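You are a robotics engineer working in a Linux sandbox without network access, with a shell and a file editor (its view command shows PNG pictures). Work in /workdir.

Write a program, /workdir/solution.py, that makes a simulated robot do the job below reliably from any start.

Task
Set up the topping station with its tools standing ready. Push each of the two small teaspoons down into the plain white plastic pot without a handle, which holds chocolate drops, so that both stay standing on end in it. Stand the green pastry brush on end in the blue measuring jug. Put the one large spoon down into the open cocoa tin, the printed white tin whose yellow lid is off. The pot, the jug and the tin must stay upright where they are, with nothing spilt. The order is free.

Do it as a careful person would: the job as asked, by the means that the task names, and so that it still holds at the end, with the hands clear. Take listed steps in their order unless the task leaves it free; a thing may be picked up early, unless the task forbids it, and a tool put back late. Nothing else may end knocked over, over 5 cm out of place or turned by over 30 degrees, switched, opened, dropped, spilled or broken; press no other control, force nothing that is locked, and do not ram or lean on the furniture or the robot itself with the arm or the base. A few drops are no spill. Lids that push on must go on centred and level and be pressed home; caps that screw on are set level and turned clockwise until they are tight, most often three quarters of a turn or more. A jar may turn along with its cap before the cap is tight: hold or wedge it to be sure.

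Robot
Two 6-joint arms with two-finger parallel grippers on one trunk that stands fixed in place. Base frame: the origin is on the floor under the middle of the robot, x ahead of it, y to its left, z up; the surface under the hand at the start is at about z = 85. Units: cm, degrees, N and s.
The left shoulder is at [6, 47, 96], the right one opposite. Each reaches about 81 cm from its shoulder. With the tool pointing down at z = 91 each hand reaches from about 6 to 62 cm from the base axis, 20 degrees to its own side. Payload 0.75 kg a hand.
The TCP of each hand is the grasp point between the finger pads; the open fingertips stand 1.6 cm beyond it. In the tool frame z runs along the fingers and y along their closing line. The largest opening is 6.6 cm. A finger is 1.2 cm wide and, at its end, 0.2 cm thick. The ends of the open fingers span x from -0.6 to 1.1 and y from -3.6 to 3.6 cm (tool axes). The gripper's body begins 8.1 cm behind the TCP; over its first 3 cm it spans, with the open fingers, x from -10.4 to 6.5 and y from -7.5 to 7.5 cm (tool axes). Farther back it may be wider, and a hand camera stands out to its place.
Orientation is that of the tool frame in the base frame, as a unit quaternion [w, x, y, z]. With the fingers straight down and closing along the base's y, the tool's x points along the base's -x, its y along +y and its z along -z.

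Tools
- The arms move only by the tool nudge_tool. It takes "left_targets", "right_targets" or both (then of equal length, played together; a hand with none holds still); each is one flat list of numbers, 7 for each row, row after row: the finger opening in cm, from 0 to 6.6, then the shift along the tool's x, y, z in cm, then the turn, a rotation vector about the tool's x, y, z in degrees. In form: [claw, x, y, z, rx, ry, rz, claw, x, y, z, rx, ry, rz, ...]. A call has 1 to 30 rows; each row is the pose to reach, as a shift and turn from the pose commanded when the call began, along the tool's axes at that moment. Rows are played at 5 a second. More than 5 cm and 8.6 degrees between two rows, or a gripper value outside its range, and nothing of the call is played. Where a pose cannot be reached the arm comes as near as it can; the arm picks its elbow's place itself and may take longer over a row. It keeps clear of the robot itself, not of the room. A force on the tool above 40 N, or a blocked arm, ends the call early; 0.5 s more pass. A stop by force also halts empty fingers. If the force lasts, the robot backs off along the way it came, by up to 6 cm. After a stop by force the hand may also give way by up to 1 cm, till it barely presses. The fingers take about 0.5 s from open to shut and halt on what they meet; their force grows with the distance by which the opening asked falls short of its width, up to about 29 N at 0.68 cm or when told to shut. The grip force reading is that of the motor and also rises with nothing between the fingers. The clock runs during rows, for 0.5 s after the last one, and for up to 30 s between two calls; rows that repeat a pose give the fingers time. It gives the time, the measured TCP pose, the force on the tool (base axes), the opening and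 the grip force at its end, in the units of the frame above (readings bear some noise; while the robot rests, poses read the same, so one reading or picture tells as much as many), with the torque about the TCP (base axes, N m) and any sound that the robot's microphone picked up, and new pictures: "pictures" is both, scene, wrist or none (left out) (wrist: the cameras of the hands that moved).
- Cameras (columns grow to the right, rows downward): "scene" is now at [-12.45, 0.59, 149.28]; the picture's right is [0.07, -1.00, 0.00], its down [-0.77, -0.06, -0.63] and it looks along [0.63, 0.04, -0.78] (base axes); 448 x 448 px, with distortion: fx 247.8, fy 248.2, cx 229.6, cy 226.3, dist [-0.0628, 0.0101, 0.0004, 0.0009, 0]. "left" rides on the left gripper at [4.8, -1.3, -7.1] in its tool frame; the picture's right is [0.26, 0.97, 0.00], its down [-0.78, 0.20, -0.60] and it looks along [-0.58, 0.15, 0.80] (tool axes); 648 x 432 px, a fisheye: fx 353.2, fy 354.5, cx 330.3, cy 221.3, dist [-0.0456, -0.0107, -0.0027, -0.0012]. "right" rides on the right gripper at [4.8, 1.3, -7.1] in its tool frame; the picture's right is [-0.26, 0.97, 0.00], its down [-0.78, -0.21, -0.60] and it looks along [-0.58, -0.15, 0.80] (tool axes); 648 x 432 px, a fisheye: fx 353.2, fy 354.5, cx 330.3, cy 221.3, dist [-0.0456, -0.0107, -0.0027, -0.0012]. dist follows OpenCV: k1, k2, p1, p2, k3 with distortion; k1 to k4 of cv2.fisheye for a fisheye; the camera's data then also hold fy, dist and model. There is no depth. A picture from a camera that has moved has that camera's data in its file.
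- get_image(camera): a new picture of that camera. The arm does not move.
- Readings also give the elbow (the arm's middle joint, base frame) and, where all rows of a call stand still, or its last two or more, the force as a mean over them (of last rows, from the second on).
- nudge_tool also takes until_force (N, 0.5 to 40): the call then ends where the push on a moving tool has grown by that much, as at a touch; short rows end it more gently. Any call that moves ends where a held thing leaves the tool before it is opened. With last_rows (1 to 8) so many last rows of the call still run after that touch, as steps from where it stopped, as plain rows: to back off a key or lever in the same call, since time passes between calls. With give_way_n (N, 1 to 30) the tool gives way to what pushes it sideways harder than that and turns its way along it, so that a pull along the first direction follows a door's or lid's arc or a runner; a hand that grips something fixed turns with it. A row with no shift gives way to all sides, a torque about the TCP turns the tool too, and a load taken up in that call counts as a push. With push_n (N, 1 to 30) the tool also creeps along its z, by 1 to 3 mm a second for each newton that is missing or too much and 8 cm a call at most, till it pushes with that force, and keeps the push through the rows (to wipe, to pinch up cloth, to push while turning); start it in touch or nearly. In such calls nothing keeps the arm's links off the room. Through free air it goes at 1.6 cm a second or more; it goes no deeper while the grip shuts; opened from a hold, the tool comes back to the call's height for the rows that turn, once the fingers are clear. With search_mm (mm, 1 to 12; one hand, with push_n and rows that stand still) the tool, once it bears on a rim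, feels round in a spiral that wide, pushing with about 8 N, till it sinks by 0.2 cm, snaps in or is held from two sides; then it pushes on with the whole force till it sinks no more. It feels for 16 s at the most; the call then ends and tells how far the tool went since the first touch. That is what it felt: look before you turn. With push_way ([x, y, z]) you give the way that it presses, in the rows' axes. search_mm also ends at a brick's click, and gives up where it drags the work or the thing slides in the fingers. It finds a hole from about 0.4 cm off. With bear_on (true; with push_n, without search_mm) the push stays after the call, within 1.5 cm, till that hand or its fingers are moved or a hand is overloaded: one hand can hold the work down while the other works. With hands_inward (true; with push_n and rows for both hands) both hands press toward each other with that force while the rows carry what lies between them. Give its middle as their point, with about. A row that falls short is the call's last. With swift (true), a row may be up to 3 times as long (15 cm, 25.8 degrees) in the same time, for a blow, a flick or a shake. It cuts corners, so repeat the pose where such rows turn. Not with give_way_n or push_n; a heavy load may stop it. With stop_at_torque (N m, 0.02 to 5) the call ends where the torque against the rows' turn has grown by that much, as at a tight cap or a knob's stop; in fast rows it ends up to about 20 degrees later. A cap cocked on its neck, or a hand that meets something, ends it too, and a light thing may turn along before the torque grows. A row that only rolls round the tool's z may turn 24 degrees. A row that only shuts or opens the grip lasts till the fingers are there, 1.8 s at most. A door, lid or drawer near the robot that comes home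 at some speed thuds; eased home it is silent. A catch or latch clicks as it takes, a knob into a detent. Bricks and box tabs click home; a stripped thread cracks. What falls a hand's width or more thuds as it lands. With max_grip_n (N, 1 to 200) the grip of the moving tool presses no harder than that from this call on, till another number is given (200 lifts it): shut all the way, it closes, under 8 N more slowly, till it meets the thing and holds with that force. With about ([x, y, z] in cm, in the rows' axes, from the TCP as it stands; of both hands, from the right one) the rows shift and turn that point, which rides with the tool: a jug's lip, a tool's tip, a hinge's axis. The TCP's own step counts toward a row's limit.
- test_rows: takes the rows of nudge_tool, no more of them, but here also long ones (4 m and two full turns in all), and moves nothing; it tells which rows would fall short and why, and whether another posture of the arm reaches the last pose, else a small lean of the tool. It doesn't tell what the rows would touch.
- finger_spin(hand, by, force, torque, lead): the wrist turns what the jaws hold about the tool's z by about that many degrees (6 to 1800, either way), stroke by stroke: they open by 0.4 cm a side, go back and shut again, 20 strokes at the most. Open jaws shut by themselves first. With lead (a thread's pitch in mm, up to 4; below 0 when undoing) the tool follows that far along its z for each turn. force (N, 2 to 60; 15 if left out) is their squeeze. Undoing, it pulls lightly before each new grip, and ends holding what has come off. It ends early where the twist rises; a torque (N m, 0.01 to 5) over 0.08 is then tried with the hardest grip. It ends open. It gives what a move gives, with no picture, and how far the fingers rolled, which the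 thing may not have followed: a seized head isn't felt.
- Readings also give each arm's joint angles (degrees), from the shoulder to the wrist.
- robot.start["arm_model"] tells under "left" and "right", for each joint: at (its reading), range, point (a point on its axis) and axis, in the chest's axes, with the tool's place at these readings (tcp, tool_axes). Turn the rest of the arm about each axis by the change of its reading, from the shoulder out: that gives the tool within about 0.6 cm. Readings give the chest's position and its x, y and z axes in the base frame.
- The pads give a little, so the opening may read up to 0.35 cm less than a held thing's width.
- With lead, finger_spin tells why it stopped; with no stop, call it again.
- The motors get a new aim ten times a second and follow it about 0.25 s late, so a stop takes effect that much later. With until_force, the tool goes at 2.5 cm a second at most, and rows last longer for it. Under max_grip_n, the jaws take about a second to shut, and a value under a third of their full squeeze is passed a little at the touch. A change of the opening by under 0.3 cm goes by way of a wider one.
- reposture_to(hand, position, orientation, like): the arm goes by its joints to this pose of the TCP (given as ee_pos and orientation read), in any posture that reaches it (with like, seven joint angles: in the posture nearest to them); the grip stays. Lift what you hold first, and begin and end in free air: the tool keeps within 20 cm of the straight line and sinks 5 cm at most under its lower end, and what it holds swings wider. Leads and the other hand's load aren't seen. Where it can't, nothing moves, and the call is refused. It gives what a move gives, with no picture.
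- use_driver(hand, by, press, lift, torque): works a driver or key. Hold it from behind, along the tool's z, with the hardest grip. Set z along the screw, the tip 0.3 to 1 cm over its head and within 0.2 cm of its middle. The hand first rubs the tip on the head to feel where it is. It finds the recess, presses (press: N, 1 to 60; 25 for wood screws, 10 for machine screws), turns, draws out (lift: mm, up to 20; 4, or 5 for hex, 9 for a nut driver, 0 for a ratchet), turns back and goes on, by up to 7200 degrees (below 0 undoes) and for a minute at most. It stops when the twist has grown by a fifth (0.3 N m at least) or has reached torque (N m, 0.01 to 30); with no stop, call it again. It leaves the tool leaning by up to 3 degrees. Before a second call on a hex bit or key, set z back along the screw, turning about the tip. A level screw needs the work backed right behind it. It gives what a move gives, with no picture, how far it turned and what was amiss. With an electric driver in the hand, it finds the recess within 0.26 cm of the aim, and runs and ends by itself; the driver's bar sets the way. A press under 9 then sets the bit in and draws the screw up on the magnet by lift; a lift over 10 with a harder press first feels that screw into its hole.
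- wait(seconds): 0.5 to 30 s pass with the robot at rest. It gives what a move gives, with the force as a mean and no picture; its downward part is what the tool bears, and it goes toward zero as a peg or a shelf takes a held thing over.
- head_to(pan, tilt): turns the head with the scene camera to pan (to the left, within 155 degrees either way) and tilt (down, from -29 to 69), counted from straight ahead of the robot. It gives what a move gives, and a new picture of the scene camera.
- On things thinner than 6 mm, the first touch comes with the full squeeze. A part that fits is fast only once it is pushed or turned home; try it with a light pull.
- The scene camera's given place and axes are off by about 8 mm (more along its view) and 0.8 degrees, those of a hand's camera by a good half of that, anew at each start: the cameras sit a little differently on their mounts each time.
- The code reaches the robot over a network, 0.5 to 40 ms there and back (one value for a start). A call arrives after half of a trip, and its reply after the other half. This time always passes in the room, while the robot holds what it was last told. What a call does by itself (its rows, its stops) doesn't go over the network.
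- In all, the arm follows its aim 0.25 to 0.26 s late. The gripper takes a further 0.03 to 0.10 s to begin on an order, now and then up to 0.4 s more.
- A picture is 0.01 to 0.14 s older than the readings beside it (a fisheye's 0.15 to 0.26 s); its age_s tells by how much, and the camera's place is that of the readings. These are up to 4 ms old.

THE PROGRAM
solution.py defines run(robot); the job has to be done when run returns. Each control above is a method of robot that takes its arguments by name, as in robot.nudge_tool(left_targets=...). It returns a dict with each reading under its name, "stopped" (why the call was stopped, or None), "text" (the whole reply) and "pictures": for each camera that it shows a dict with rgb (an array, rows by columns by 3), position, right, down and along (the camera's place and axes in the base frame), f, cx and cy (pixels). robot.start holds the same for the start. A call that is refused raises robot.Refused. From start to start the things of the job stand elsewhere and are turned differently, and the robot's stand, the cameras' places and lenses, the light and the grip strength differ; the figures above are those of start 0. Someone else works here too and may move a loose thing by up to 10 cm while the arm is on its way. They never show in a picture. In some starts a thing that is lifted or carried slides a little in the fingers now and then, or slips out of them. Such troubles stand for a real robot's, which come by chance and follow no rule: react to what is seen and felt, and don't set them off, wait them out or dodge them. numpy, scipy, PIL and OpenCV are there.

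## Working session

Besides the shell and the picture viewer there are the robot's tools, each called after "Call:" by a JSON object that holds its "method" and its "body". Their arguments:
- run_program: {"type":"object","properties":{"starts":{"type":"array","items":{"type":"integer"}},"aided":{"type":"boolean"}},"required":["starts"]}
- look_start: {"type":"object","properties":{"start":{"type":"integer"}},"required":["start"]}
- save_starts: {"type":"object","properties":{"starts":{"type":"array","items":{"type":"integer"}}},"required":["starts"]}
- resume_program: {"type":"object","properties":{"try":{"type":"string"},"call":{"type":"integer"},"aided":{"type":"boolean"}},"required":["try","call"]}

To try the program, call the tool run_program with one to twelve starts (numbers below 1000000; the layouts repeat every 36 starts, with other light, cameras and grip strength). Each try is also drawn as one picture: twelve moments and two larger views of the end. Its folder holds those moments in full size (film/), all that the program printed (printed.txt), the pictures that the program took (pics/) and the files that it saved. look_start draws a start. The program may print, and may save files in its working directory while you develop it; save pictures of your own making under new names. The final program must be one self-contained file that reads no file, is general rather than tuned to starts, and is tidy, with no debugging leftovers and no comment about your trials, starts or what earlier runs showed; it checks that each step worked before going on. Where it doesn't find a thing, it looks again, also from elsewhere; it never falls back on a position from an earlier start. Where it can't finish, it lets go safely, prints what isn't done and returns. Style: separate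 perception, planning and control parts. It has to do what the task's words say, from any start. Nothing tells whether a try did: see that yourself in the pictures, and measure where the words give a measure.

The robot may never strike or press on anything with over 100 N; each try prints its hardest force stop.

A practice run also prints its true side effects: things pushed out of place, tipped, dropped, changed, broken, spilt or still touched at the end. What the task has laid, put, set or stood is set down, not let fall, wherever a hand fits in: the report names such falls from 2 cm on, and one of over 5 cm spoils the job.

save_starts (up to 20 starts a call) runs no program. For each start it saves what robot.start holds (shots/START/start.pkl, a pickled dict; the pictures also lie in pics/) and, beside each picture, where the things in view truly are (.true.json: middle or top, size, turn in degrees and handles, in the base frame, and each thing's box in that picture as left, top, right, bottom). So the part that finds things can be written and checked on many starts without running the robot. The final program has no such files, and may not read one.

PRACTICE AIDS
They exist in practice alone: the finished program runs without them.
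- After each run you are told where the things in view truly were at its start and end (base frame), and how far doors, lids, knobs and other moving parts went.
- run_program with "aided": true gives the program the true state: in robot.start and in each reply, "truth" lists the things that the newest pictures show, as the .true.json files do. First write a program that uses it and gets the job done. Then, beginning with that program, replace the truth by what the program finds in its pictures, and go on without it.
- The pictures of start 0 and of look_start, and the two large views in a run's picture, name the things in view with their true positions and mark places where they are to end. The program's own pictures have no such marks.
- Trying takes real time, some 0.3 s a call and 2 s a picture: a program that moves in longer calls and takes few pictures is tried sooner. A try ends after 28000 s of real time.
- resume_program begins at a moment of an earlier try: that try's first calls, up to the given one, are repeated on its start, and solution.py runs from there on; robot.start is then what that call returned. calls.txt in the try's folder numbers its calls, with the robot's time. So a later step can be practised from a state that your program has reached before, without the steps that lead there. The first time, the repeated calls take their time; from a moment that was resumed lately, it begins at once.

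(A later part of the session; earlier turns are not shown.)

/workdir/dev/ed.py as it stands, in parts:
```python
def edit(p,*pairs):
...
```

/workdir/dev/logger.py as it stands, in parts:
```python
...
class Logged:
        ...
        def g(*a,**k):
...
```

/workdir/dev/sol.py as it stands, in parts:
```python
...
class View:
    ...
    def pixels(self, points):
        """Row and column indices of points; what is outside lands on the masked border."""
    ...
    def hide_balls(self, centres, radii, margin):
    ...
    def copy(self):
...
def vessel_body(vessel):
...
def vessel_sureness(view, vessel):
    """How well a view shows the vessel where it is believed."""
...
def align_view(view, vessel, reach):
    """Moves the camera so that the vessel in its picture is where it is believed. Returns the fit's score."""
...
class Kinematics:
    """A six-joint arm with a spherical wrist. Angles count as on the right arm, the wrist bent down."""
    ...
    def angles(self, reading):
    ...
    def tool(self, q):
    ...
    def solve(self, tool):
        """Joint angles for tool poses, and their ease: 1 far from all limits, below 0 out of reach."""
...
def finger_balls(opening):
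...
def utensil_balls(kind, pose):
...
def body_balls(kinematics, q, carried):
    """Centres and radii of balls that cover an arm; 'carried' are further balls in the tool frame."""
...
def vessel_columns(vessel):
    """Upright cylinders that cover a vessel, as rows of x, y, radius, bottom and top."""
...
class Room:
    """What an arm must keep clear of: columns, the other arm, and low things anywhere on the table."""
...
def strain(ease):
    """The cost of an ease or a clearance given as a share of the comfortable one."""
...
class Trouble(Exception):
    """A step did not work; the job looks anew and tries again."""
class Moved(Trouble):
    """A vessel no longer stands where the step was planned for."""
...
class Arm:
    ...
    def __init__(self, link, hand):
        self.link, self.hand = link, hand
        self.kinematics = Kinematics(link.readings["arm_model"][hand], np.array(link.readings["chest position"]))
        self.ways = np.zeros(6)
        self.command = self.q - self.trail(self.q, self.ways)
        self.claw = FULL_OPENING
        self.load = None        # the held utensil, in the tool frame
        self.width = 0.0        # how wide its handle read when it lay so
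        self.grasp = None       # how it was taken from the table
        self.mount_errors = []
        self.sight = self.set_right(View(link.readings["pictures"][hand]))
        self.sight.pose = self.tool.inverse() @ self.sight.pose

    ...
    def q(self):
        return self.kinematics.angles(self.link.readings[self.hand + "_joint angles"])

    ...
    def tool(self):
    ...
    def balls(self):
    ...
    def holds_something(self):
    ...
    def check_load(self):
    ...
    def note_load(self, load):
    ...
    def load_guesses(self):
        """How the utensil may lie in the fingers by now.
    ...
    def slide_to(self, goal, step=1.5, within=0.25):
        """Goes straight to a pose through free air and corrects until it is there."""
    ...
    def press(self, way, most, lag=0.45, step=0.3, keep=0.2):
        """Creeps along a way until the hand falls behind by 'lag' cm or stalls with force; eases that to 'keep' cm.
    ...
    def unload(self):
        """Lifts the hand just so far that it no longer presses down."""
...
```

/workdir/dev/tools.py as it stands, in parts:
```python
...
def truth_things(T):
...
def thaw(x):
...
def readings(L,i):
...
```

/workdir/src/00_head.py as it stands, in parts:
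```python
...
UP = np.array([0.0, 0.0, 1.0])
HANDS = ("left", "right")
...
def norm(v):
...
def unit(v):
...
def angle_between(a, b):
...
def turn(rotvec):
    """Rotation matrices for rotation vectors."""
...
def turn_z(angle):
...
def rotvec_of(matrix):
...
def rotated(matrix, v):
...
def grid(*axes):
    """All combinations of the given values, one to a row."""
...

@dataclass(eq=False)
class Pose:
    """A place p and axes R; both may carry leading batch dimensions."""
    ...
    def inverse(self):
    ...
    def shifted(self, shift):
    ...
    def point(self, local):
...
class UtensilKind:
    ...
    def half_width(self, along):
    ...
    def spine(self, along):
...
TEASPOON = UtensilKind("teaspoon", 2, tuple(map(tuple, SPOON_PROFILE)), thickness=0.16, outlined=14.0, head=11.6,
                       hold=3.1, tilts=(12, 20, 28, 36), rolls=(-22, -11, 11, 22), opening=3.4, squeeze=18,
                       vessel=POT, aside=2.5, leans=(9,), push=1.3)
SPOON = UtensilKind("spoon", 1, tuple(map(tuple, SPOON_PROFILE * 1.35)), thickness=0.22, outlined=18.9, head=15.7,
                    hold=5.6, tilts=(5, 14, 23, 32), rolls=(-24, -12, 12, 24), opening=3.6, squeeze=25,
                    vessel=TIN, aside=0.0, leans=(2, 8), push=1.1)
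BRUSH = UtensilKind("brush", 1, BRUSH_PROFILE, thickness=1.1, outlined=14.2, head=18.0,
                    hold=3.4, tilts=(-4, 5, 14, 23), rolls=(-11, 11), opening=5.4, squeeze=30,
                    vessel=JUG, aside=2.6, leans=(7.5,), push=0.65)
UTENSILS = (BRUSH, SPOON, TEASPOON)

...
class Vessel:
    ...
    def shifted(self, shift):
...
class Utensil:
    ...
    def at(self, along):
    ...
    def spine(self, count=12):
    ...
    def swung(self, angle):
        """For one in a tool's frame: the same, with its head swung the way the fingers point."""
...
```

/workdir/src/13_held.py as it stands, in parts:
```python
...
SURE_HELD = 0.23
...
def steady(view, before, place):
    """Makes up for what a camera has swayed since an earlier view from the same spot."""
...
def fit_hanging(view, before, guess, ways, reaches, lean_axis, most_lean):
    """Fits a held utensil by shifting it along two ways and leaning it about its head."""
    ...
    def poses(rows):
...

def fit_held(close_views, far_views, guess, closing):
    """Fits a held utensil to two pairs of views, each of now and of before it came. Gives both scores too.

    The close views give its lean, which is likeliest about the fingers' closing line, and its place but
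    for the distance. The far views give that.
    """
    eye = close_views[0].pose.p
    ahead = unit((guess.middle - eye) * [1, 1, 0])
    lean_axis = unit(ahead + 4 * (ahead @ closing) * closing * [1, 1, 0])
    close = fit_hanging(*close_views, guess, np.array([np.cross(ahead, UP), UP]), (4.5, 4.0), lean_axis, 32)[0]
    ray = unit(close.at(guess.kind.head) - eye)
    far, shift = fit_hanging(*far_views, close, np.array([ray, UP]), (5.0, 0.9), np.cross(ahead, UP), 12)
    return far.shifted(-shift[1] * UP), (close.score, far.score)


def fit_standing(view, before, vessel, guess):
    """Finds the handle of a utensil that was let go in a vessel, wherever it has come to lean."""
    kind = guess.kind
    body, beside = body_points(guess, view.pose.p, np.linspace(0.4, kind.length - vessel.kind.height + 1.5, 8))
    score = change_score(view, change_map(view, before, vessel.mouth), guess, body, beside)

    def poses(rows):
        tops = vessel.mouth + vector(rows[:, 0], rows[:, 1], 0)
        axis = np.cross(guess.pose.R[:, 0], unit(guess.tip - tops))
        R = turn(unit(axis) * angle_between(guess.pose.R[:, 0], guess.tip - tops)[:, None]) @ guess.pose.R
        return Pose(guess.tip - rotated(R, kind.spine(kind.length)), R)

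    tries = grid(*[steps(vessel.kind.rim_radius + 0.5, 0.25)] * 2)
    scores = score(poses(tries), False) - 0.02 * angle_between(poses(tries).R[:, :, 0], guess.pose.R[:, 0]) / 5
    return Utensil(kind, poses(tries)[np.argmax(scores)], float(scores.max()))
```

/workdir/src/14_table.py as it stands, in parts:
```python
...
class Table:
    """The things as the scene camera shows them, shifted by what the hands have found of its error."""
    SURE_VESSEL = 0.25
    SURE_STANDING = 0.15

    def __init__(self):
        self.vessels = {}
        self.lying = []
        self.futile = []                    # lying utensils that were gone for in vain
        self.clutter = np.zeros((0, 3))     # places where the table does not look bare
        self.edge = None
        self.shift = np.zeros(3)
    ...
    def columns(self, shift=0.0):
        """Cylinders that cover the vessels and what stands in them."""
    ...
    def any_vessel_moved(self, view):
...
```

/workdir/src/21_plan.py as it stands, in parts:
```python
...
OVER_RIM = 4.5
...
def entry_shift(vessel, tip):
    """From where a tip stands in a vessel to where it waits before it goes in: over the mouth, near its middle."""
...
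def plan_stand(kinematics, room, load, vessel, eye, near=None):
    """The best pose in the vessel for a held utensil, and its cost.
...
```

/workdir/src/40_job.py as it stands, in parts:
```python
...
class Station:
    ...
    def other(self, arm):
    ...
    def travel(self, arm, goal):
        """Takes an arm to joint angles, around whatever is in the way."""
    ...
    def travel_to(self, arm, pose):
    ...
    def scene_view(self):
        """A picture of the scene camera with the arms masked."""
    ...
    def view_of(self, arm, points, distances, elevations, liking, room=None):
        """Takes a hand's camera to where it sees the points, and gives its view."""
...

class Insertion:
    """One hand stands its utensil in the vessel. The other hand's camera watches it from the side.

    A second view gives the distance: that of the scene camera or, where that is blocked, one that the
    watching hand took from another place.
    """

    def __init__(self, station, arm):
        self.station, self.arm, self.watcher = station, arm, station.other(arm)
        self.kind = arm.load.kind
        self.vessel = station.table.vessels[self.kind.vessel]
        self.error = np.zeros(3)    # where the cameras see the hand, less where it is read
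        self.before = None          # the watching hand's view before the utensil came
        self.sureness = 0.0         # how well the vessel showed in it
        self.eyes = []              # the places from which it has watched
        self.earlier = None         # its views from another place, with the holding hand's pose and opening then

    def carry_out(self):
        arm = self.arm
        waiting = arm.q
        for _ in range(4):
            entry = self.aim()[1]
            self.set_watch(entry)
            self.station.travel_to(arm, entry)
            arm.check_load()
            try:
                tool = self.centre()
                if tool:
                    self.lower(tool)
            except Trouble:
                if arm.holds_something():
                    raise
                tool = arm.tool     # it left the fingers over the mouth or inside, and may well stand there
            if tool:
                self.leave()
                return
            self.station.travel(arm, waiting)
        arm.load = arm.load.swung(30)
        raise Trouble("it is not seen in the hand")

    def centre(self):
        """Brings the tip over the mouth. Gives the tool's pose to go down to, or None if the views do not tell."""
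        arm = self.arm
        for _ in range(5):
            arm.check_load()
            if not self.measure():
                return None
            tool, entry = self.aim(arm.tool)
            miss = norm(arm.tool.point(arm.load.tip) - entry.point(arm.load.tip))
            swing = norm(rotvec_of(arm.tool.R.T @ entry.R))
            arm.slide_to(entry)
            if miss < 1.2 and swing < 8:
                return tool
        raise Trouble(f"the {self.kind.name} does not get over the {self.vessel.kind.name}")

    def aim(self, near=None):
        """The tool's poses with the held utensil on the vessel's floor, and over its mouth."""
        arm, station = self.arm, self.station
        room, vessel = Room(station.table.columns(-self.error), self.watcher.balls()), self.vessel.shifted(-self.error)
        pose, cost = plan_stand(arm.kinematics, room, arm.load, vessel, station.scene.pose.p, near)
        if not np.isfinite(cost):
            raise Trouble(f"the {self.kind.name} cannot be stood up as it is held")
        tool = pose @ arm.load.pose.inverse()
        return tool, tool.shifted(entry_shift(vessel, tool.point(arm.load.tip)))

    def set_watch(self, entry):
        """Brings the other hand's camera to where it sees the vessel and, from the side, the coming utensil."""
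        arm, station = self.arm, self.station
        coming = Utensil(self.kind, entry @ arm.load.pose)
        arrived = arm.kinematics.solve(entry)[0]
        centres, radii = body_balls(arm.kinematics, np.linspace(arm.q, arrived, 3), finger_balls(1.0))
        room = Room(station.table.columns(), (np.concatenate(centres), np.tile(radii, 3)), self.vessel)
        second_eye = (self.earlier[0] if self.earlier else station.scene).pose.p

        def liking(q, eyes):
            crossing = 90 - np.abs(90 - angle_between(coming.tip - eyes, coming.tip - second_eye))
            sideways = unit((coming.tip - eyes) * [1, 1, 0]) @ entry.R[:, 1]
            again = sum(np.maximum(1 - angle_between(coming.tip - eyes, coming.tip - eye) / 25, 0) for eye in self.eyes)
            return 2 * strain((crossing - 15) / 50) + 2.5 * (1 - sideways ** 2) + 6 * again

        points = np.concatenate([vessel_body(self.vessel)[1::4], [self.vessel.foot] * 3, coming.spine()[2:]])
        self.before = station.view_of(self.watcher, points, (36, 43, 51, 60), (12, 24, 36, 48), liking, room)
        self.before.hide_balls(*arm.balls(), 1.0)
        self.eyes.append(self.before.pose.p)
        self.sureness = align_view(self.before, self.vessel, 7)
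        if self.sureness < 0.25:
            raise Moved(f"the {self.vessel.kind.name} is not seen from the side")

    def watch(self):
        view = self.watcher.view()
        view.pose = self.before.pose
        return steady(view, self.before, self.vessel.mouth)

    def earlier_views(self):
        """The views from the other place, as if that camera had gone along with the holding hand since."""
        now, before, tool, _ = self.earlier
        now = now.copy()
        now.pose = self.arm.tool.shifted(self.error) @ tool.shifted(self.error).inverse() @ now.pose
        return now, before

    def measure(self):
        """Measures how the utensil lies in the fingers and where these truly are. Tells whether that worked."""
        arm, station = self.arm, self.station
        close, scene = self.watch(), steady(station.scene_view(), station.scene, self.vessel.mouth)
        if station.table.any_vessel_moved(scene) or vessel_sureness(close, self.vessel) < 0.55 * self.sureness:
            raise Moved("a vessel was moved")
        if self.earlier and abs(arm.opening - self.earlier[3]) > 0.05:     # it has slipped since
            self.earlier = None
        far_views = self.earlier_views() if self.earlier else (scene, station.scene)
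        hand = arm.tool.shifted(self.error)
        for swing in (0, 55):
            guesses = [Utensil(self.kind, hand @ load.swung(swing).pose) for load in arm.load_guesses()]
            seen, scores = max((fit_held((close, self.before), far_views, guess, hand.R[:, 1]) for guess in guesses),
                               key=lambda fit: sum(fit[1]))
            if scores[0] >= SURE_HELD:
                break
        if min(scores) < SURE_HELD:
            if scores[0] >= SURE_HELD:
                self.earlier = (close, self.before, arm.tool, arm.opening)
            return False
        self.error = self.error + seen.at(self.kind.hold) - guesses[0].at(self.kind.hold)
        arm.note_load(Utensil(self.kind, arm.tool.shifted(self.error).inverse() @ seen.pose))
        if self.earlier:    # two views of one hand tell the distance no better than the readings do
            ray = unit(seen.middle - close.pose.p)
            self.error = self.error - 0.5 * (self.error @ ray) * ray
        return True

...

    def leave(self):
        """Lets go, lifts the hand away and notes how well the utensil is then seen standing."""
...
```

```bash
cd /workdir; cat dev/logger.py; cat dev/build.sh; cat dev/ed.py; cat dev/tools.py; cat dev/t_far.py; cat dev/t_end.py
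```

```text
import pickle as _pk, traceback as _tb, time as _time
np.set_printoptions(precision=1,suppress=True,linewidth=200)
def freeze(x):
    if isinstance(x,View): return ('@View',{k:freeze(v) for k,v in x.__dict__.items() if k in('pose','focal','centre','dist','fisheye','blur')},cv2.imencode('.png',x.free)[1],x.src,x.zoom)
    if isinstance(x,(VesselKind,UtensilKind)): return ('@Kind',x.name)
    if isinstance(x,(Pose,Vessel,Utensil,Table,Plan,Room)): return ('@Obj',type(x).__name__,{k:freeze(v) for k,v in x.__dict__.items()})
    if isinstance(x,dict): return ('@Dict',[(freeze(k),freeze(v)) for k,v in x.items()])
    if isinstance(x,(list,tuple)): return type(x)(freeze(v) for v in x)
    if isinstance(x,np.ndarray): return x.copy()
    if isinstance(x,(int,float,str,bool,type(None),np.generic)): return x
    return None
_vinit=View.__init__
def _vi(s,picture,zoom=1): _vinit(s,picture,zoom); s.src=picture; s.zoom=zoom
View.__init__=_vi
class Logged:
    def __init__(s,robot): s.robot=robot; s.start=robot.start; s.Refused=robot.Refused; s.log=[('start',{},robot.start)]; s.notes=[]; s.lines=[]; s.truth=None
    def __getattr__(s,n):
        def f(**k):
            r=getattr(s.robot,n)(**k); s.log.append((n,k,{a:b for a,b in r.items()})); s.truth=r.get('truth',s.truth) if r.get('pictures') else s.truth; return r
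        return f
    def save(s): _pk.dump(dict(log=s.log,notes=s.notes),open('log.pkl','wb')); open('trace.txt','w').write('\n'.join(s.lines)+'\n')
_run=run
Job.ROUNDS=14
def run(robot):
    R=Logged(robot)
    def say(t): R.lines.append(f'[{len(R.log)-1}] {t}')
    def spy(owner,name,show,keep=True):
        f=getattr(owner,name) if owner else globals()[name]
        def g(*a,**k):
            pre=freeze(a) if keep else None; r=f(*a,**k)
            if keep: R.notes.append((name,len(R.log)-1,pre,freeze(r),R.truth))
            t=show(r,*a,**k)
            if t: say(t)
            return r
        setattr(owner,name,g) if owner else globals().__setitem__(name,g)
    def tr(names): return ' '.join(f"{t['name'][:9]}{t['centre']}t{t['tilt']}" for t in R.truth or () if t['name'] in names and t['centre'][2]>87)
    def rel(kind):
        T=R.truth or (); v=[t for t in T if t['name'].endswith(kind.vessel.name)]; u=[t for t in T if t['name'].split()[-1]==kind.name and t['centre'][2]>88]
        if not(v and u): return None,None
        u=max(u,key=lambda t:t['centre'][2]); foot=np.array([*v[0]['centre'][:2],85])-(1.5*heading(v[0]['yaw']) if kind is BRUSH else 0)
        return np.array(u['centre'])-foot,u['tilt']
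    spy(None,'refit_close',lambda r,v,g,p,reach,lw: f"   handle {r.score:.2f} {g.pose.inverse().point(r.at(p))[:2]-[p,0]} {wrapped(r.yaw-g.yaw):.0f} z{g.pose.p[2]:.1f}"+('' if lw else ' frozen'))
    spy(None,'align_view',lambda r,v,ves,reach: f"   align {r:.2f}")
    spy(None,'vessel_sureness',lambda r,v,ves: f"   sure {r:.2f}" if r<0.38 else None,False)
    spy(None,'fit_held',lambda r,c,f,g,cl: f"   held {r[1][0]:.2f} {r[1][1]:.2f} off {r[0].at(g.kind.hold)-g.at(g.kind.hold)} rot {rotvec_of(r[0].pose.R@g.pose.R.T)[:2]}")
    def meas(r,s):
        if not r: return '   UNSEEN'
        t,tilt=rel(s.kind); u=Utensil(s.kind,s.arm.tool.shifted(s.error)@s.arm.load.pose); m=u.pose.point([s.kind.length/2,0,0.5*s.kind.height(s.kind.head)+0.15+0.13*(s.kind is BRUSH)])-s.vessel.foot
        return f"   belief {m} tilt {angle_between(u.pose.R[:,2],UP):.0f}"+(f" ERR {m-t} true tilt {tilt}" if t is not None else '')
    spy(Insertion,'measure',meas,False)
    spy(None,'fit_standing',lambda r,v,b,ves,g: f"   standing {r.score:.2f} lean {angle_between(r.pose.R[:,0],-UP):.0f} placed {g.middle-ves.foot} true {rel(g.kind)}")
    spy(Table,'utensils_in',lambda r,s,v,k,a: ('   wrist ' if v.fisheye else ' scene ')+' '.join(f'{u.kind.name[0]}{u.score:.2f}({u.middle[0]:.0f},{u.middle[1]:.0f},{u.yaw:.0f})' for u in r[:6]))
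    spy(Table,'note_vessels',lambda r,s,v: ' vessels '+' '.join(f'{k.name}{x.score:.2f}{(x.foot-s.shift)[:2]}' for k,x in s.vessels.items())+f' shift {s.shift[:2]}')
    spy(Job,'plan',lambda p,s,u: f" plan {u.kind.name} {p.hand} side {np.sign(p.grasp.R[0,0]):.0f} tilt {np.degrees(np.arcsin(p.grasp.R[0,2])):.0f} roll {np.degrees(np.arcsin(p.grasp.R[1,2])):.0f} hold {hold_of(p.grasp):.1f} cost {p.cost:.1f} {'RELAY' if p.relay else ''}",False)
    spy(Insertion,"lower",lambda r,s,t: f"   lowered {s.arm.tool.p-t.p} open {s.arm.opening} error {s.error}",False)
    spy(None,'plan_stand',lambda r,*a: f"   stand cost {r[1]:.1f}" if len(a)>5 and a[5] is None else None,False)
    spy(None,'take',lambda r,st,arm,u,g: f"  taken {arm.opening} hold {hold_of(arm.grasp):.1f}",False)
    _ti=Trouble.__init__
    def ti(s,*a): _ti(s,*a); say('TROUBLE '+str(a))
    Trouble.__init__=ti
    try: _run(R)
    except Exception: print(_tb.format_exc()[-900:])
    finally: R.save()
#!/bin/bash
# build.sh [extra dev file]
cd /workdir; cat src/*.py $1 > solution.py; cat src/*.py > dev/sol.py
def edit(p,*pairs):
    p='/workdir/'+p; s=open(p).read()
    for a,b in pairs:
        if isinstance(a,tuple):
            i=s.index(a[0]); j=s.index(a[1],i) if a[1] else len(s); s=s[:i]+b+s[j:]
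        else:
            assert a in s,(p,a); s=s.replace(a,b)
    open(p,'w').write(s)
import sys,pickle,json,time; sys.path.insert(0,'/workdir/dev')
from sol import *
from mont import mont
np.set_printoptions(precision=2,suppress=True,linewidth=200)
def draw_pts(im,view,P,col=(0,0,255),r=0):
    for u,v in view.project(np.asarray(P).reshape(-1,3)):
        if abs(u)<3000 and abs(v)<3000: cv2.circle(im,(int(round(u)),int(round(v))),r,col,-1)
def bgr(view,gamma=0.75,mask=False):
    im=(255*(view.rgb[...,::-1]/255.)**gamma).astype(np.uint8)
    if mask: im[view.free==0]=(im[view.free==0]*0.6+[60,0,60]).astype(np.uint8)
    return np.ascontiguousarray(im)
def draw_ut(im,view,u,col=(0,0,255),r=0): draw_pts(im,view,u.pose.points(flat_outline(u.kind,1)[0]),col,r)
def draw_ves(im,view,v,col=(0,0,255),r=0):
    ray=view.pose.p-v.foot; P,_=vessel_outline(v.kind,norm(ray[:2]),90-angle_between(ray,UP)); draw_pts(im,view,vessel_frames(view,v.foot).points(P),col,r)
def truth_things(T):
    U=[];V={}
    for t in T:
        c=np.array(t['centre'],float); n=t['name']
        k={'teaspoon':TEASPOON,'spoon':SPOON,'pastry brush':BRUSH}.get(n)
        if k and not (k is BRUSH and c[0]>54):
            R=turn_z(t['yaw']); U.append(Utensil(k,Pose(np.array([*c[:2],85])-R[:,0]*k.length/2,R)))
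        k={'cocoa tin':TIN,'chocolate drop pot':POT,'measuring jug':JUG}.get(n)
        if k: V[k]=Vessel(k,np.array([*c[:2],85])-(1.5*heading(t['yaw']) if k is JUG else 0),handle_bearings=(t['yaw'],) if k is JUG else ())
    return U,V
def shot(s):
    st=pickle.load(open(f'/workdir/shots/{s}/start.pkl','rb')); T={}
    for c in('scene','left','right'):
        for t in json.load(open(f'/workdir/shots/{s}/pics/000_{c}.true.json'))['things']: T[(t['name'],tuple(t['centre']))]=t
    return st,*truth_things(T.values())
def tool_of(r,h):
    q=r[h+'_orientation']; return Pose(np.array(r[h+'_ee_pos']),Rotation.from_quat([*q[1:],q[0]]).as_matrix())
import sol as _sol, glob
def thaw(x):
    if isinstance(x,tuple) and x and isinstance(x[0],str) and x[0][:1]=='@':
        if x[0]=='@Kind': return {k.name:k for k in (POT,TIN,JUG,TEASPOON,SPOON,BRUSH)}[x[1]]
        if x[0]=='@Dict': return {thaw(k):thaw(v) for k,v in x[1]}
        if x[0]=='@View':
            v=View(x[3],x[4]); v.__dict__.update({k:thaw(a) for k,a in x[1].items()}); v.free=cv2.imdecode(x[2],0); return v
        o=object.__new__(getattr(_sol,x[1])); o.__dict__.update({k:thaw(v) for k,v in x[2].items()}); return o
    if isinstance(x,(list,tuple)): return type(x)(thaw(v) for v in x)
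    return x
def notes(run,name=None,at=None):
    for d in sorted(glob.glob(f'/workdir/runs/{run}')):
        try: L=pickle.load(open(d+'/log.pkl','rb'))
        except FileNotFoundError: continue
        for n,i,a,r,t in L['notes']:
            if (name is None or n==name) and (at is None or i in at): yield d.split('/')[-1]+f':{i}',thaw(a),thaw(r),t
def crop(im,view,P,w,h,z=1):
    c=view.project(np.asarray(P)).astype(int); x=int(np.clip(c[0]-w//2,0,im.shape[1]-w)); y=int(np.clip(c[1]-h//2,0,im.shape[0]-h))
    return cv2.resize(im[y:y+h,x:x+w],None,fx=z,fy=z,interpolation=cv2.INTER_CUBIC)
def _job(a):
    d,name,f,every=a; out=[]
    for j,x in enumerate(notes(d,name)):
        if j%every==0:
            r=f(*x)
            if r is not None: out.append(r)
    return out
def pmap(f,run,name,every=1):
    from multiprocessing import Pool
    ds=[d.split('/')[-1] for r in run.split() for d in sorted(glob.glob(f'/workdir/runs/{r}'))]
    cv2.setNumThreads(1)
    with Pool(2,maxtasksperchild=1) as p: return [x for o in p.map(_job,[(d,name,f,every) for d in ds],1) for x in o]
def readings(L,i):
    rd={}
    for n,k,r in L[max(0,i-12):i+1]: rd.update(r)
    return rd
from tools import *
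def f(tag,a,r,T):
    (c,cb),(fv,fb),g,cl=a; kind=g.kind
    if fv.fisheye or r[1][0]<0.23: return None
    v=[t for t in T or () if t['name'].endswith(kind.vessel.name)]; u=[t for t in T or () if t['name'].split()[-1]==kind.name and t['centre'][2]>98]
    if not u: return None
    u=max(u,key=lambda t:t['centre'][2]); s=r[0]
    m=s.pose.point([kind.length/2,0,0.5*kind.height(kind.head)+0.15+0.13*(kind is BRUSH)])
    # vessel as the scene view shows it
    if not v: return None
    foot=np.array([*v[0]['centre'][:2],85])-(1.5*heading(v[0]['yaw']) if kind is BRUSH else 0)
    ves=find_vessel(fb,kind.vessel,area_around(foot,3,1.0),1.0)
    err=(m-ves.foot)-(np.array(u['centre'])-foot)
    vis=fv.free[fv.pixels(s.at(np.linspace(kind.hold+1.5,kind.length,12)))]
    return (tag,kind.name,r[1][0],r[1][1],''.join(map(str,vis)),err,norm(err[:2]))
if __name__=='__main__':
    R=pmap(f,'017* 019* 020*','fit_held')
    for x in sorted(R,key=lambda x:(x[1],x[3])):
        if x[1]!='brush' and (x[3]<0.42 or x[6]>1): print('%-18s %-8s %.2f %.2f %s %s %.1f'%x)
    for k in ('teaspoon','spoon','brush'):
        e=np.array([x[6] for x in R if x[1]==k and x[3]>0.23]); print(k,len(e),sum(x[1]==k for x in R),np.percentile(e,[50,90,100]))
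from tools import *
for d in sorted(glob.glob(f'/workdir/runs/{sys.argv[1]}')):
    try: L=pickle.load(open(d+'/log.pkl','rb'))['log']
    except FileNotFoundError: continue
    S={}
    for n,k,r in L:
        T=r.get('truth') or []
        if not r.get('pictures'): continue
        for kind,nm in((POT,'teaspoon'),(TIN,'spoon'),(JUG,'pastry brush')):
            v=[t for t in T if t['name'].endswith(kind.name)]
            if not v: continue
            foot=np.array([*v[0]['centre'][:2],85])-(1.5*heading(v[0]['yaw']) if kind is JUG else 0)
            for t in T:
                c=np.array(t['centre'])-foot
                if t['name']==nm and 4<c[2]<12 and norm(c[:2])<6:
                    key=next((k for k in S if k[0]==nm and (nm!='teaspoon' or abs(wrapped(k[1]-bearing(c)))<25)),(nm,round(bearing(c))))
                    lo,hi=t['foot_top_z']; S[key]=f"{nm[:3]}@{bearing(c):.0f} r{norm(c[:2]):.1f} foot{lo-85:.1f} top{hi-85:.1f} t{t['tilt']}"
    print(d[-11:],' | '.join(S.values()))
```

```bash
cd /workdir; cp -r src dev/src_020; cat > dev/x.py <<'EOF'
import sys; sys.path.insert(0,'/workdir/dev')
from ed import edit
edit('src/00_head.py',("UTENSILS = (BRUSH, SPOON, TEASPOON)","UTENSILS = (TEASPOON, BRUSH, SPOON)      # the short ones first: they are least in the way of the others"))
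edit('src/14_table.py',("SURE_STANDING = 0.15","SURE_STANDING = 0.19"))
edit('src/13_held.py',(("def fit_held(","def fit_standing("),'''def fit_side(view, before, guess, closing):
    """Fits a held utensil's lean, which is likeliest about the fingers' closing line, and its place across a view."""
    ahead = unit((guess.middle - view.pose.p) * [1, 1, 0])
    lean_axis = unit(ahead + 4 * (ahead @ closing) * closing * [1, 1, 0])
    seen = fit_hanging(view, before, guess, np.array([np.cross(ahead, UP), UP]), (4.5, 4.0), lean_axis, 32)[0]
    ray, hold = unit(seen.middle - view.pose.p), guess.kind.hold
    return seen.shifted(ray * ((guess.at(hold) - seen.at(hold)) @ ahead) / (ray @ ahead))


def fit_distance(view, before, guess, eye):
    """Fits what a look from the eye leaves open, the distance and the lean towards it, in a second view."""
    ray = unit(guess.at(guess.kind.head) - eye)
    seen, shift = fit_hanging(view, before, guess, np.array([ray, UP]), (5.0, 0.9), unit(np.cross(ray, UP)), 12)
    return seen.shifted(-shift[1] * UP)


'''))
edit('src/21_plan.py',("@dataclass\nclass Plan:",'''def sight_gaps(centres, radii, eye, points):
    """How far the nearest ball lies from the line of sight to each point."""
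    offsets, rays = (centres - eye)[..., None, :, :], unit(points - eye)[..., None, :]
    return (norm(np.cross(offsets, rays)) - radii).min(-1)


def plan_showing(kinematics, room, load, entry, views, tried):
    """A tool pose at or near the entry in which all views see the held utensil's head, unlike the tried poses."""
    kind, ahead = load.kind, unit(entry.R[:, 2] * [1, 1, 0])
    axes = np.array([ahead, np.cross(UP, ahead), UP])
    rows = grid((0, -4, -8), (0, -4, 4), (0, 3, 7), (0, 10, 20, 30, 40), (0, -12, 12, -24, 24))
    R = turn_z(rows[:, 4]) @ turn(rows[:, 3:4] * axes[1]) @ entry.R
    tools = Pose(entry.point(load.tip) + rows[:, :3] @ axes - rotated(R, load.tip), R)
    q, ease = kinematics.solve(tools)
    fingers = finger_balls(2 * kind.half_width(kind.hold))
    clearance = room.clearance(*body_balls(kinematics, q, np.concatenate([fingers, utensil_balls(kind, load.pose)])))
    costs = strain(ease + 0.2) + 3 * np.maximum(min(clearance[0], 3) - clearance, 0)
    costs += norm((q - q[0]) * [2, 1, 1, 0.7, 1, 0.7]) / 25 + norm(rows[:, :3]) / 10
    stretch = load.at(np.linspace(kind.head - 3, kind.length, 4))
    points = tools.points(stretch)
    for view in views:
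        gaps = sight_gaps(*body_balls(kinematics, q, fingers), view.pose.p, points)
        free = cv2.erode(view.free, np.ones((15, 15)))[view.pixels(points)]
        costs += 8 * (1 - np.clip(gaps / 4, 0, 1) * free).mean(-1)
    for pose in tried:
        costs += 6 * np.maximum(1 - norm(points - pose.points(stretch)).mean(-1) / 6, 0)
    return tools[np.argmin(costs)]


@dataclass
class Plan:'''))
edit('src/40_job.py',(("class Insertion:","    def leave(self):"),'''class Insertion:
    """One hand stands its utensil in the vessel.

    The other hand's camera watches it from the side, and the scene camera gives its distance from that.
    """

    def __init__(self, station, arm):
        self.station, self.arm, self.watcher = station, arm, station.other(arm)
        self.kind = arm.load.kind
        self.vessel = station.table.vessels[self.kind.vessel]
        self.error = np.zeros(3)    # where the cameras see the hand, less where it is read
        self.bottom = None          # the tool's pose with the utensil on the vessel's floor
        self.entry = None           # and with its tip over the mouth
        self.before = None          # the watching hand's view before the utensil came
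        self.sureness = 0.0         # how well the vessel showed in it
        self.eyes = []              # the places from which it has watched
        self.shown = []             # the poses in which the utensil was held before the cameras

    def carry_out(self):
        waiting = self.arm.q
        self.aim()
        for _ in range(3):
            self.set_watch()
            if self.show() and self.put_in():
                self.leave()
                return
            self.station.travel(self.arm, waiting)
        self.arm.load = self.arm.load.swung(30)
        raise Trouble("it is not seen in the hand")

    def room(self):
        return Room(self.station.table.columns(-self.error), self.watcher.balls())

    def aim(self):
        """Plans the way into the vessel for the utensil as it is now believed to be held."""
        arm, vessel = self.arm, self.vessel.shifted(-self.error)
        pose, cost = plan_stand(arm.kinematics, self.room(), arm.load, vessel, self.station.scene.pose.p, self.entry)
        if not np.isfinite(cost):
            raise Trouble(f"the {self.kind.name} cannot be stood up as it is held")
        self.bottom = pose @ arm.load.pose.inverse()
        self.entry = self.bottom.shifted(entry_shift(vessel, self.bottom.point(arm.load.tip)))

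    def set_watch(self):
        """Brings the other hand's camera to where it sees the vessel and, from the side, the coming utensil."""
        arm, station, entry = self.arm, self.station, self.entry
        coming = Utensil(self.kind, entry @ arm.load.pose)
        arrived = arm.kinematics.solve(entry)[0]
        centres, radii = body_balls(arm.kinematics, np.linspace(arm.q, arrived, 3), finger_balls(1.0))
        room = Room(station.table.columns(), (np.concatenate(centres), np.tile(radii, 3)), self.vessel)

        def liking(q, eyes):
            crossing = 90 - np.abs(90 - angle_between(coming.tip - eyes, coming.tip - station.scene.pose.p))
            sideways = unit((coming.tip - eyes) * [1, 1, 0]) @ entry.R[:, 1]
            again = sum(np.maximum(1 - angle_between(coming.tip - eyes, coming.tip - eye) / 25, 0) for eye in self.eyes)
            return 2 * strain((crossing - 15) / 50) + 2.5 * (1 - sideways ** 2) + 6 * again

        points = np.concatenate([vessel_body(self.vessel)[1::4], [self.vessel.foot] * 3, coming.spine()[2:]])
        self.before = station.view_of(self.watcher, points, (36, 43, 51, 60), (12, 24, 36, 48), liking, room)
        self.before.hide_balls(*arm.balls(), 1.0)
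        self.eyes.append(self.before.pose.p)
        self.sureness = align_view(self.before, self.vessel, 7)
        if self.sureness < 0.25:
            raise Moved(f"the {self.vessel.kind.name} is not seen from the side")

    def watch(self):
        view = self.watcher.view()
        view.pose = self.before.pose
        return steady(view, self.before, self.vessel.mouth)

    def measure(self):
        """Measures how the utensil lies in the fingers and where these truly are, and aims anew.

        Tells how many cameras saw it: none, the watching one, or both.
        """
        arm, station = self.arm, self.station
        arm.check_load()
        close, scene = self.watch(), steady(station.scene_view(), station.scene, self.vessel.mouth)
        if station.table.any_vessel_moved(scene) or vessel_sureness(close, self.vessel) < 0.55 * self.sureness:
            raise Moved("a vessel was moved")
        hand = arm.tool.shifted(self.error)
        for swing in (0, 55):
            guesses = [Utensil(self.kind, hand @ load.swung(swing).pose) for load in arm.load_guesses()]
            seen = max((fit_side(close, self.before, guess, hand.R[:, 1]) for guess in guesses), key=lambda u: u.score)
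            if seen.score >= SURE_HELD:
                break
        else:
            return 0
        ranged = fit_distance(scene, station.scene, seen, close.pose.p)
        cameras, seen = (2, ranged) if ranged.score >= SURE_HELD else (1, seen)
        self.error = self.error + seen.at(self.kind.hold) - guesses[0].at(self.kind.hold)
        arm.note_load(Utensil(self.kind, arm.tool.shifted(self.error).inverse() @ seen.pose))
        self.aim()
        return cameras

    def show(self):
        """Holds the utensil near the vessel so that both cameras see it. Tells whether they did."""
        arm, scene = self.arm, self.station.scene.copy()
        scene.hide_balls(*self.watcher.balls(), 1.5)
        for _ in range(3):
            self.shown.append(plan_showing(arm.kinematics, self.room(), arm.load, self.entry,
                                           (scene, self.before), self.shown))
            self.station.travel_to(arm, self.shown[-1])
            if self.measure() == 2:
                return True
        return False

    def put_in(self):
        """Brings the tip over the mouth, then down. Tells whether the utensil is in; if not, it was lost from view."""
        arm = self.arm
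        try:
            for _ in range(5):
                miss = norm(arm.tool.point(arm.load.tip) - self.entry.point(arm.load.tip))
                swing = norm(rotvec_of(arm.tool.R.T @ self.entry.R))
                arm.slide_to(self.entry)
                if miss < 1.2 and swing < 8:
                    self.lower()
                    return True
                if not self.measure():
                    return False
            raise Trouble(f"the {self.kind.name} does not get over the {self.vessel.kind.name}")
        except Trouble:
            if arm.holds_something():
                raise
            return True     # it left the fingers over the mouth or inside, and may well stand there

    def lower(self):
        """Takes the utensil in and pushes it down to the vessel's floor. If it sticks, takes it out again."""
        arm = self.arm
        if not arm.press(-UP, OVER_RIM + 2, lag=1.2, step=1.0):
            arm.slide_to(self.bottom.shifted(UP * 2.4), step=0.8)
            arm.press(-UP, 7.0, lag=self.kind.push, step=0.38 * self.kind.push)
            if arm.tool.p[2] < self.bottom.p[2] + 2:
                arm.unload()
                return
        arm.slide_to(self.entry, step=0.8)
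        raise Trouble("it does not go in")

'''))
EOF
python3 dev/x.py; dev/build.sh; awk 'length>120{print FILENAME": "FNR}' src/*.py; ls runs | tail -30; cat runs/020_*19*/trace.txt | head -120
```

```text
015_start58
016_start58
017_start103
017_start40
017_start50
017_start74
018_start40
018_start43
018_start45
018_start47
018_start50
018_start74
019_start102
019_start105
019_start73
019_start78
019_start79
019_start80
019_start82
019_start84
019_start88
019_start90
019_start92
019_start95
020_start17
020_start19
020_start20
020_start25
020_start26
020_start29
[4]  vessels jug0.47[ 48.3 -49.7] tin0.62[57.9  1.6] pot0.47[ 57.  -27.2] shift [0. 0.]
[4]  scene b0.55(30,-24,-58) t0.53(28,-4,-112) t0.45(49,-17,7) s0.40(38,8,104) s0.16(28,-25,-65)
[4]  plan brush right side -1 tilt 14 roll 0 hold 3.4 cost 0.1 
[6]    wrist b0.52(27,-25,-62)
[6]  plan brush right side -1 tilt 14 roll 0 hold 3.4 cost 0.1 
[8]    handle 0.59 [ 0.9 -0.3] -2 z85.0
[11]    handle 0.54 [0.5 0.4] -1 z85.0
[22]    handle 0.40 [-0.   0.3] 1 z84.8 frozen
[25]   taken 2.12 hold 3.5
[25]    stand cost 0.0
[27]    align 0.52
[31]    held 0.78 0.58 off [-1.1  1.5 -1.7] rot [-3.5 -1.8]
[31]    belief [ 0.7  2.4 27.9] tilt 81 ERR [-0.2 -0.6  0.4] true tilt 81
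[34]    held 0.81 0.68 off [ 0.1 -0.3 -0.6] rot [1.4 0.2]
[34]    belief [ 1.5  1.3 29.2] tilt 83 ERR [-0.2 -0.9 -0.3] true tilt 82
[60]    lowered [ 0.3  0.  -0.5] open 2.11 error [-1.   1.2 -2.3]
[63]    standing 0.56 lean 4 placed [ 3.3  2.8 10.4] true (array([ 1.8,  3.9, 10.7]), 81)
[67]  vessels jug0.55[ 48.8 -49.6] tin0.62[57.9  1.6] pot0.46[ 57.1 -27.2] shift [-1.3 -1.9]
[67]  scene t0.54(27,-6,-112) t0.44(48,-19,5) s0.38(37,6,105)
[67]  plan spoon right side -1 tilt 32 roll 0 hold 5.6 cost 1.1 
[69]    wrist s0.48(37,8,100) s0.17(21,25,-80) t0.15(29,3,-99)
[69]  plan spoon right side 1 tilt 32 roll 0 hold 5.6 cost 1.2 
[72]    handle 0.67 [-2.7 -0.7] -1 z85.0
[75]    handle 0.76 [-0.4 -0.6] 0 z85.0
[81]    handle 0.77 [-0.  -0.2] -1 z85.8
[91]    handle 0.82 [ 0.2 -0.1] 0 z86.1
[94]   taken 0.98 hold 5.4
[94]    stand cost 1.0
[96]    align 0.53
[100]    held 0.36 0.62 off [-0.9  1.1 -1. ] rot [-7.2  0.9]
[100]    belief [-1.5 -0.5 25.8] tilt 96 ERR [-0.1 -0.4 -0.1] true tilt 96
[105]    held 0.50 0.50 off [ 0.2 -0.1  0.3] rot [2.6 2.2]
[105]    belief [-1.2  0.1 27.2] tilt 99 ERR [ 0.1 -0.4  0.3] true tilt 98
[125]    lowered [-0.   0.1  0.2] open 0.98 error [-0.8  0.9 -0.6]
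[128]    standing 0.33 lean 14 placed [-1.4 -0.9  9.9] true (array([-2.3,  0.7,  9.8]), 94)
[132]  vessels jug0.55[ 48.8 -49.4] tin0.60[58.   1.6] pot0.49[ 56.8 -27.1] shift [-0.5 -1.9]
[132]  scene t0.54(28,-6,-112) t0.43(49,-19,5) t0.23(66,-40,-33)
[132]  plan teaspoon right side 1 tilt 0 roll 0 hold 5.0 cost 5.8 RELAY
[134]    wrist t0.60(27,-5,-115) t0.37(44,-18,-179) t0.24(21,-6,85)
[134]  plan teaspoon right side 1 tilt 0 roll 0 hold 5.0 cost 5.9 RELAY
[136]    handle 0.75 [0.5 0.7] -1 z85.0
[139]    handle 0.73 [-0.5  0.4] -1 z85.0
[149]    handle 0.80 [0.3 0.1] -1 z85.2
[152]   taken 0.62 hold 4.7
[169]  vessels jug0.55[ 48.8 -49.4] tin0.61[57.9  1.5] pot0.46[ 56.8 -27.1] shift [-0.5 -1.8]
[169]  scene t0.53(42,-10,-14) t0.44(49,-19,5) t0.24(65,-40,-35)
[169]  plan teaspoon right side -1 tilt 28 roll 0 hold 3.1 cost 1.8 
[171]    wrist t0.51(41,-9,-17) t0.41(43,-17,4) t0.29(48,-30,125)
[171]  plan teaspoon right side -1 tilt 28 roll 0 hold 3.1 cost 1.7 
[173]    handle 0.67 [ 0.2 -0.8] -2 z85.0
[176]    handle 0.30 [1.8 0.7] 1 z85.0
[188]    handle 0.27 [1.4 0.2] -1 z84.5
[197]    handle 0.33 [2.  0.1] 2 z84.5
[207]    handle 0.45 [2.3 0.1] 1 z84.5
[208] TROUBLE ('the fingers do not get around the teaspoon',)
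[212]  vessels jug0.55[ 48.8 -49.4] tin0.64[57.9  1.5] pot0.47[ 56.8 -27.1] shift [-0.6 -1.8]
[212]  scene t0.48(48,-10,-13) t0.45(48,-19,8) t0.27(65,-40,-34)
[212]  plan teaspoon right side 1 tilt 28 roll 0 hold 3.1 cost 2.2 
[214]    wrist t0.51(46,-18,3) t0.51(48,-10,-17)
[214]  plan teaspoon right side 1 tilt 28 roll 0 hold 3.1 cost 2.2 
[216]    handle 0.73 [ 0.7 -1. ] -1 z85.0
[219]    handle 0.78 [ 0.4 -0.3] -0 z85.0
[231]    handle 0.82 [ 0.1 -0.2] -1 z84.4
[234]   taken 0.78 hold 3.1
[234]    stand cost 1.0
[236]    align 0.63
[240]    held 0.59 0.00 off [-1.8  1.5  1.4] rot [-10.2 -11.8]
[240]    UNSEEN
[242]    stand cost 1.0
[245]    align 0.56
[249]    held 0.32 0.57 off [-1.5  1.8  1.1] rot [-10.7  -7.9]
[249]    belief [-0.8 -0.9 24.4] tilt 103 ERR [ 0.2  0.3 -0.9] true tilt 109
[252]    held 0.42 0.67 off [-1.2  1.6  0. ] rot [-11.4  -4.4]
[252]    belief [-1.2 -0.9 23.1] tilt 107 ERR [ 0.4  0.6 -0.6] true tilt 101
[255]    held 0.43 0.65 off [-1.2  1.3 -0. ] rot [-5.5 -0.2]
[255]    belief [-1.5  0.1 22.7] tilt 104 ERR [ 0.6  0.8 -0.5] true tilt 94
[276]    lowered [ 0.1 -0.1 -0.3] open 0.75 error [-0.4  2.4  1. ]
[279]    standing 0.10 lean 13 placed [-3.2  0.2  7. ] true (array([-3.1, -1.5,  7. ]), 79)
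[283]  vessels jug0.55[ 48.8 -49.5] tin0.62[57.9  1.6] pot0.47[ 57.1 -27.6] shift [-0.6 -2.3]
[283]  scene t0.43(48,-19,7) t0.21(66,-41,-36)
[283]  plan teaspoon right side 1 tilt 28 roll 0 hold 3.1 cost 2.8 
[285]    wrist t0.55(48,-18,1)
[285]  plan teaspoon right side 1 tilt 28 roll 0 hold 3.1 cost 2.8 
[287]    handle 0.63 [ 0.6 -1.1] -2 z85.0
[290]    handle 0.81 [ 0.3 -0.5] -1 z85.0
[301]    handle 0.83 [ 0.3 -0.3] -0 z84.8
[304]   taken 0.75 hold 2.8
[304]    stand cost 2.3
[306]    align 0.68
[310]    held 0.65 0.00 off [-0.6  1.   1.7] rot [-1.1 -4.1]
[310]    UNSEEN
[312]    stand cost 2.3
[314]    align 0.50
[318]    held 0.51 0.00 off [1.1 0.4 1.2] rot [0.4 1.8]
[318]    UNSEEN
[320]    stand cost 2.3
[322]    align 0.56
[326]    held 0.53 0.35 off [-1.5  3.2  3.2] rot [ -1.9 -10.5]
[326]    belief [ 0.8  1.9 26. ] tilt 99 ERR [-1.   0.8  0.6] true tilt 101
[329]    held 0.26 0.34 off [0.9 0.5 0.7] rot [5.5 6.4]
[329]    belief [ 2.2  0.2 22.8] tilt 82 ERR [-0.6  0.6  0.8] true tilt 91
[332]    held 0.31 0.28 off [-0.5 -0.1  0.4] rot [ 2.2 -4.4]
[332]    belief [-0.1  1.1 23.1] tilt 101 ERR [-0.8 -0.7  0.2] true tilt 109
[349] TROUBLE ('it does not go in',)
[380]  vessels jug0.56[ 48.8 -49.4] tin0.65[57.9  1.5] pot0.47[ 56.7 -26.9] shift [-0.5 -2.4]
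[380]  scene t0.35(43,-28,-75)
[380]  plan teaspoon right side -1 tilt 36 roll 0 hold 3.1 cost 3.0 
[382]    wrist t0.53(42,-27,-77)
[382]  plan teaspoon right side -1 tilt 36 roll 0 hold 3.1 cost 3.0 
[384]    handle 0.53 [ 0.3 -0.2] -1 z85.0
[387]    handle 0.43 [0.1 0.1] 0 z85.0
[401]    handle 0.47 [1.2 0. ] -2 z84.2
[412]    handle 0.48 [0.2 0.2] -0 z84.2
[415]   taken 0.78 hold 2.8
[415]    stand cost 1.9
[417]    align 0.63
[421]    held 0.46 0.07 off [-1.  -0.7  1. ] rot [ -6.2 -13.9]
[421]    UNSEEN
[424]    stand cost 1.9
[426]    align 0.50
```

```bash
cd /workdir; cat > dev/t_show.py <<'EOF'
from tools import *
def job(d):
    L=pickle.load(open(d+'/log.pkl','rb')); log=L['log']; st=log[0][2]; out=[]
    K={h:Kinematics(st['arm_model'][h],np.array(st['chest position'])) for h in HANDS}
    last=None
    for n,i,a,r,T in L['notes']:
        if n!='fit_held': continue
        sc=r[1]
        if a[1][0][1]['fisheye'] or sc[0]<0.23: continue
        (c,cb),(fv,fb),g,cl=thaw(a); kind=g.kind
        if kind is BRUSH: continue
        rd=dict(st); rd.update(readings(log,i))
        q={h:K[h].angles(rd[h+'_joint angles']) for h in HANDS}
        h=min(HANDS,key=lambda h:norm(K[h].tool(q[h]).p-g.at(kind.hold))); o=HANDS[1-HANDS.index(h)]
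        tool=K[h].tool(q[h]); load=Utensil(kind,tool.inverse()@g.pose)
        pts=g.at(np.linspace(kind.head-3,kind.length,4))
        gap=sight_gaps(*body_balls(K[h],q[h],finger_balls(0.8)),fv.pose.p,pts)
        U,V=truth_things(T or [])
        cols=np.concatenate([np.zeros((0,5))]+[vessel_columns(v) for v in V.values()])
        wb=body_balls(K[o],q[o],finger_balls(6.6)); scene=fb.copy(); scene.hide_balls(*wb,1.5)
        t=time.time(); tried=[]; s=''
        for _ in range(3):
            p=plan_showing(K[h],Room(cols,wb),load,tool,(scene,cb),tried); tried.append(p)
            q2,e=K[h].solve(p); P=p.points(load.at(np.linspace(kind.head-3,kind.length,4)))
            g2=sight_gaps(*body_balls(K[h],q2,finger_balls(0.8)),fv.pose.p,P)
            s+=f" | d{p.point(load.tip)-tool.point(load.tip)} r{norm(rotvec_of(p.R@tool.R.T)):.0f} z{rotvec_of(p.R@tool.R.T)[2]:.0f} g{g2.min():.1f} e{e:.1f}"
        out.append(f"{d.split('_')[-1]}:{i} {kind.name[:3]} far{sc[1]:.2f} gap{gap.min():.1f}/{gap.max():.1f} {time.time()-t:.1f}s"+s)
    return out
if __name__=='__main__':
    np.set_printoptions(precision=0)
    from multiprocessing import Pool
    with Pool(2,maxtasksperchild=1) as p:
        for o in p.map(job,sorted(glob.glob('/workdir/runs/020*')+glob.glob('/workdir/runs/019_start[78]*')),1): print('\n'.join(o))
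EOF
cd dev; OMP_NUM_THREADS=1 timeout 550 python3 t_show.py 2>&1 | cut -c1-200 | head -120
```

```text
multiprocessing.pool.RemoteTraceback: 
"""
Traceback (most recent call last):
  File "/workdir/dev/t_show.py", line 3, in job
    L=pickle.load(open(d+'/log.pkl','rb')); log=L['log']; st=log[0][2]; out=[]
                  ~~~~^^^^^^^^^^^^^^^^^^^
FileNotFoundError: [Errno 2] No such file or directory: '/workdir/runs/019_start79/log.pkl'
"""

The above exception was the direct cause of the following exception:

Traceback (most recent call last):
  File "/workdir/dev/t_show.py", line 33, in <module>
    for o in p.map(job,sorted(glob.glob('/workdir/runs/020*')+glob.glob('/workdir/runs/019_start[78]*')),1): print('\n'.join(o))
             ~~~~~^^^^^^^^^^^^^^^^^^^^^^^^^^^^^^^^^^^^^^^^^^^^^^^^^^^^^^^^^^^^^^^^^^^^^^^^^^^^^^^^^^^^^^^^^
FileNotFoundError: [Errno 2] No such file or directory: '/workdir/runs/019_start79/log.pkl'
```

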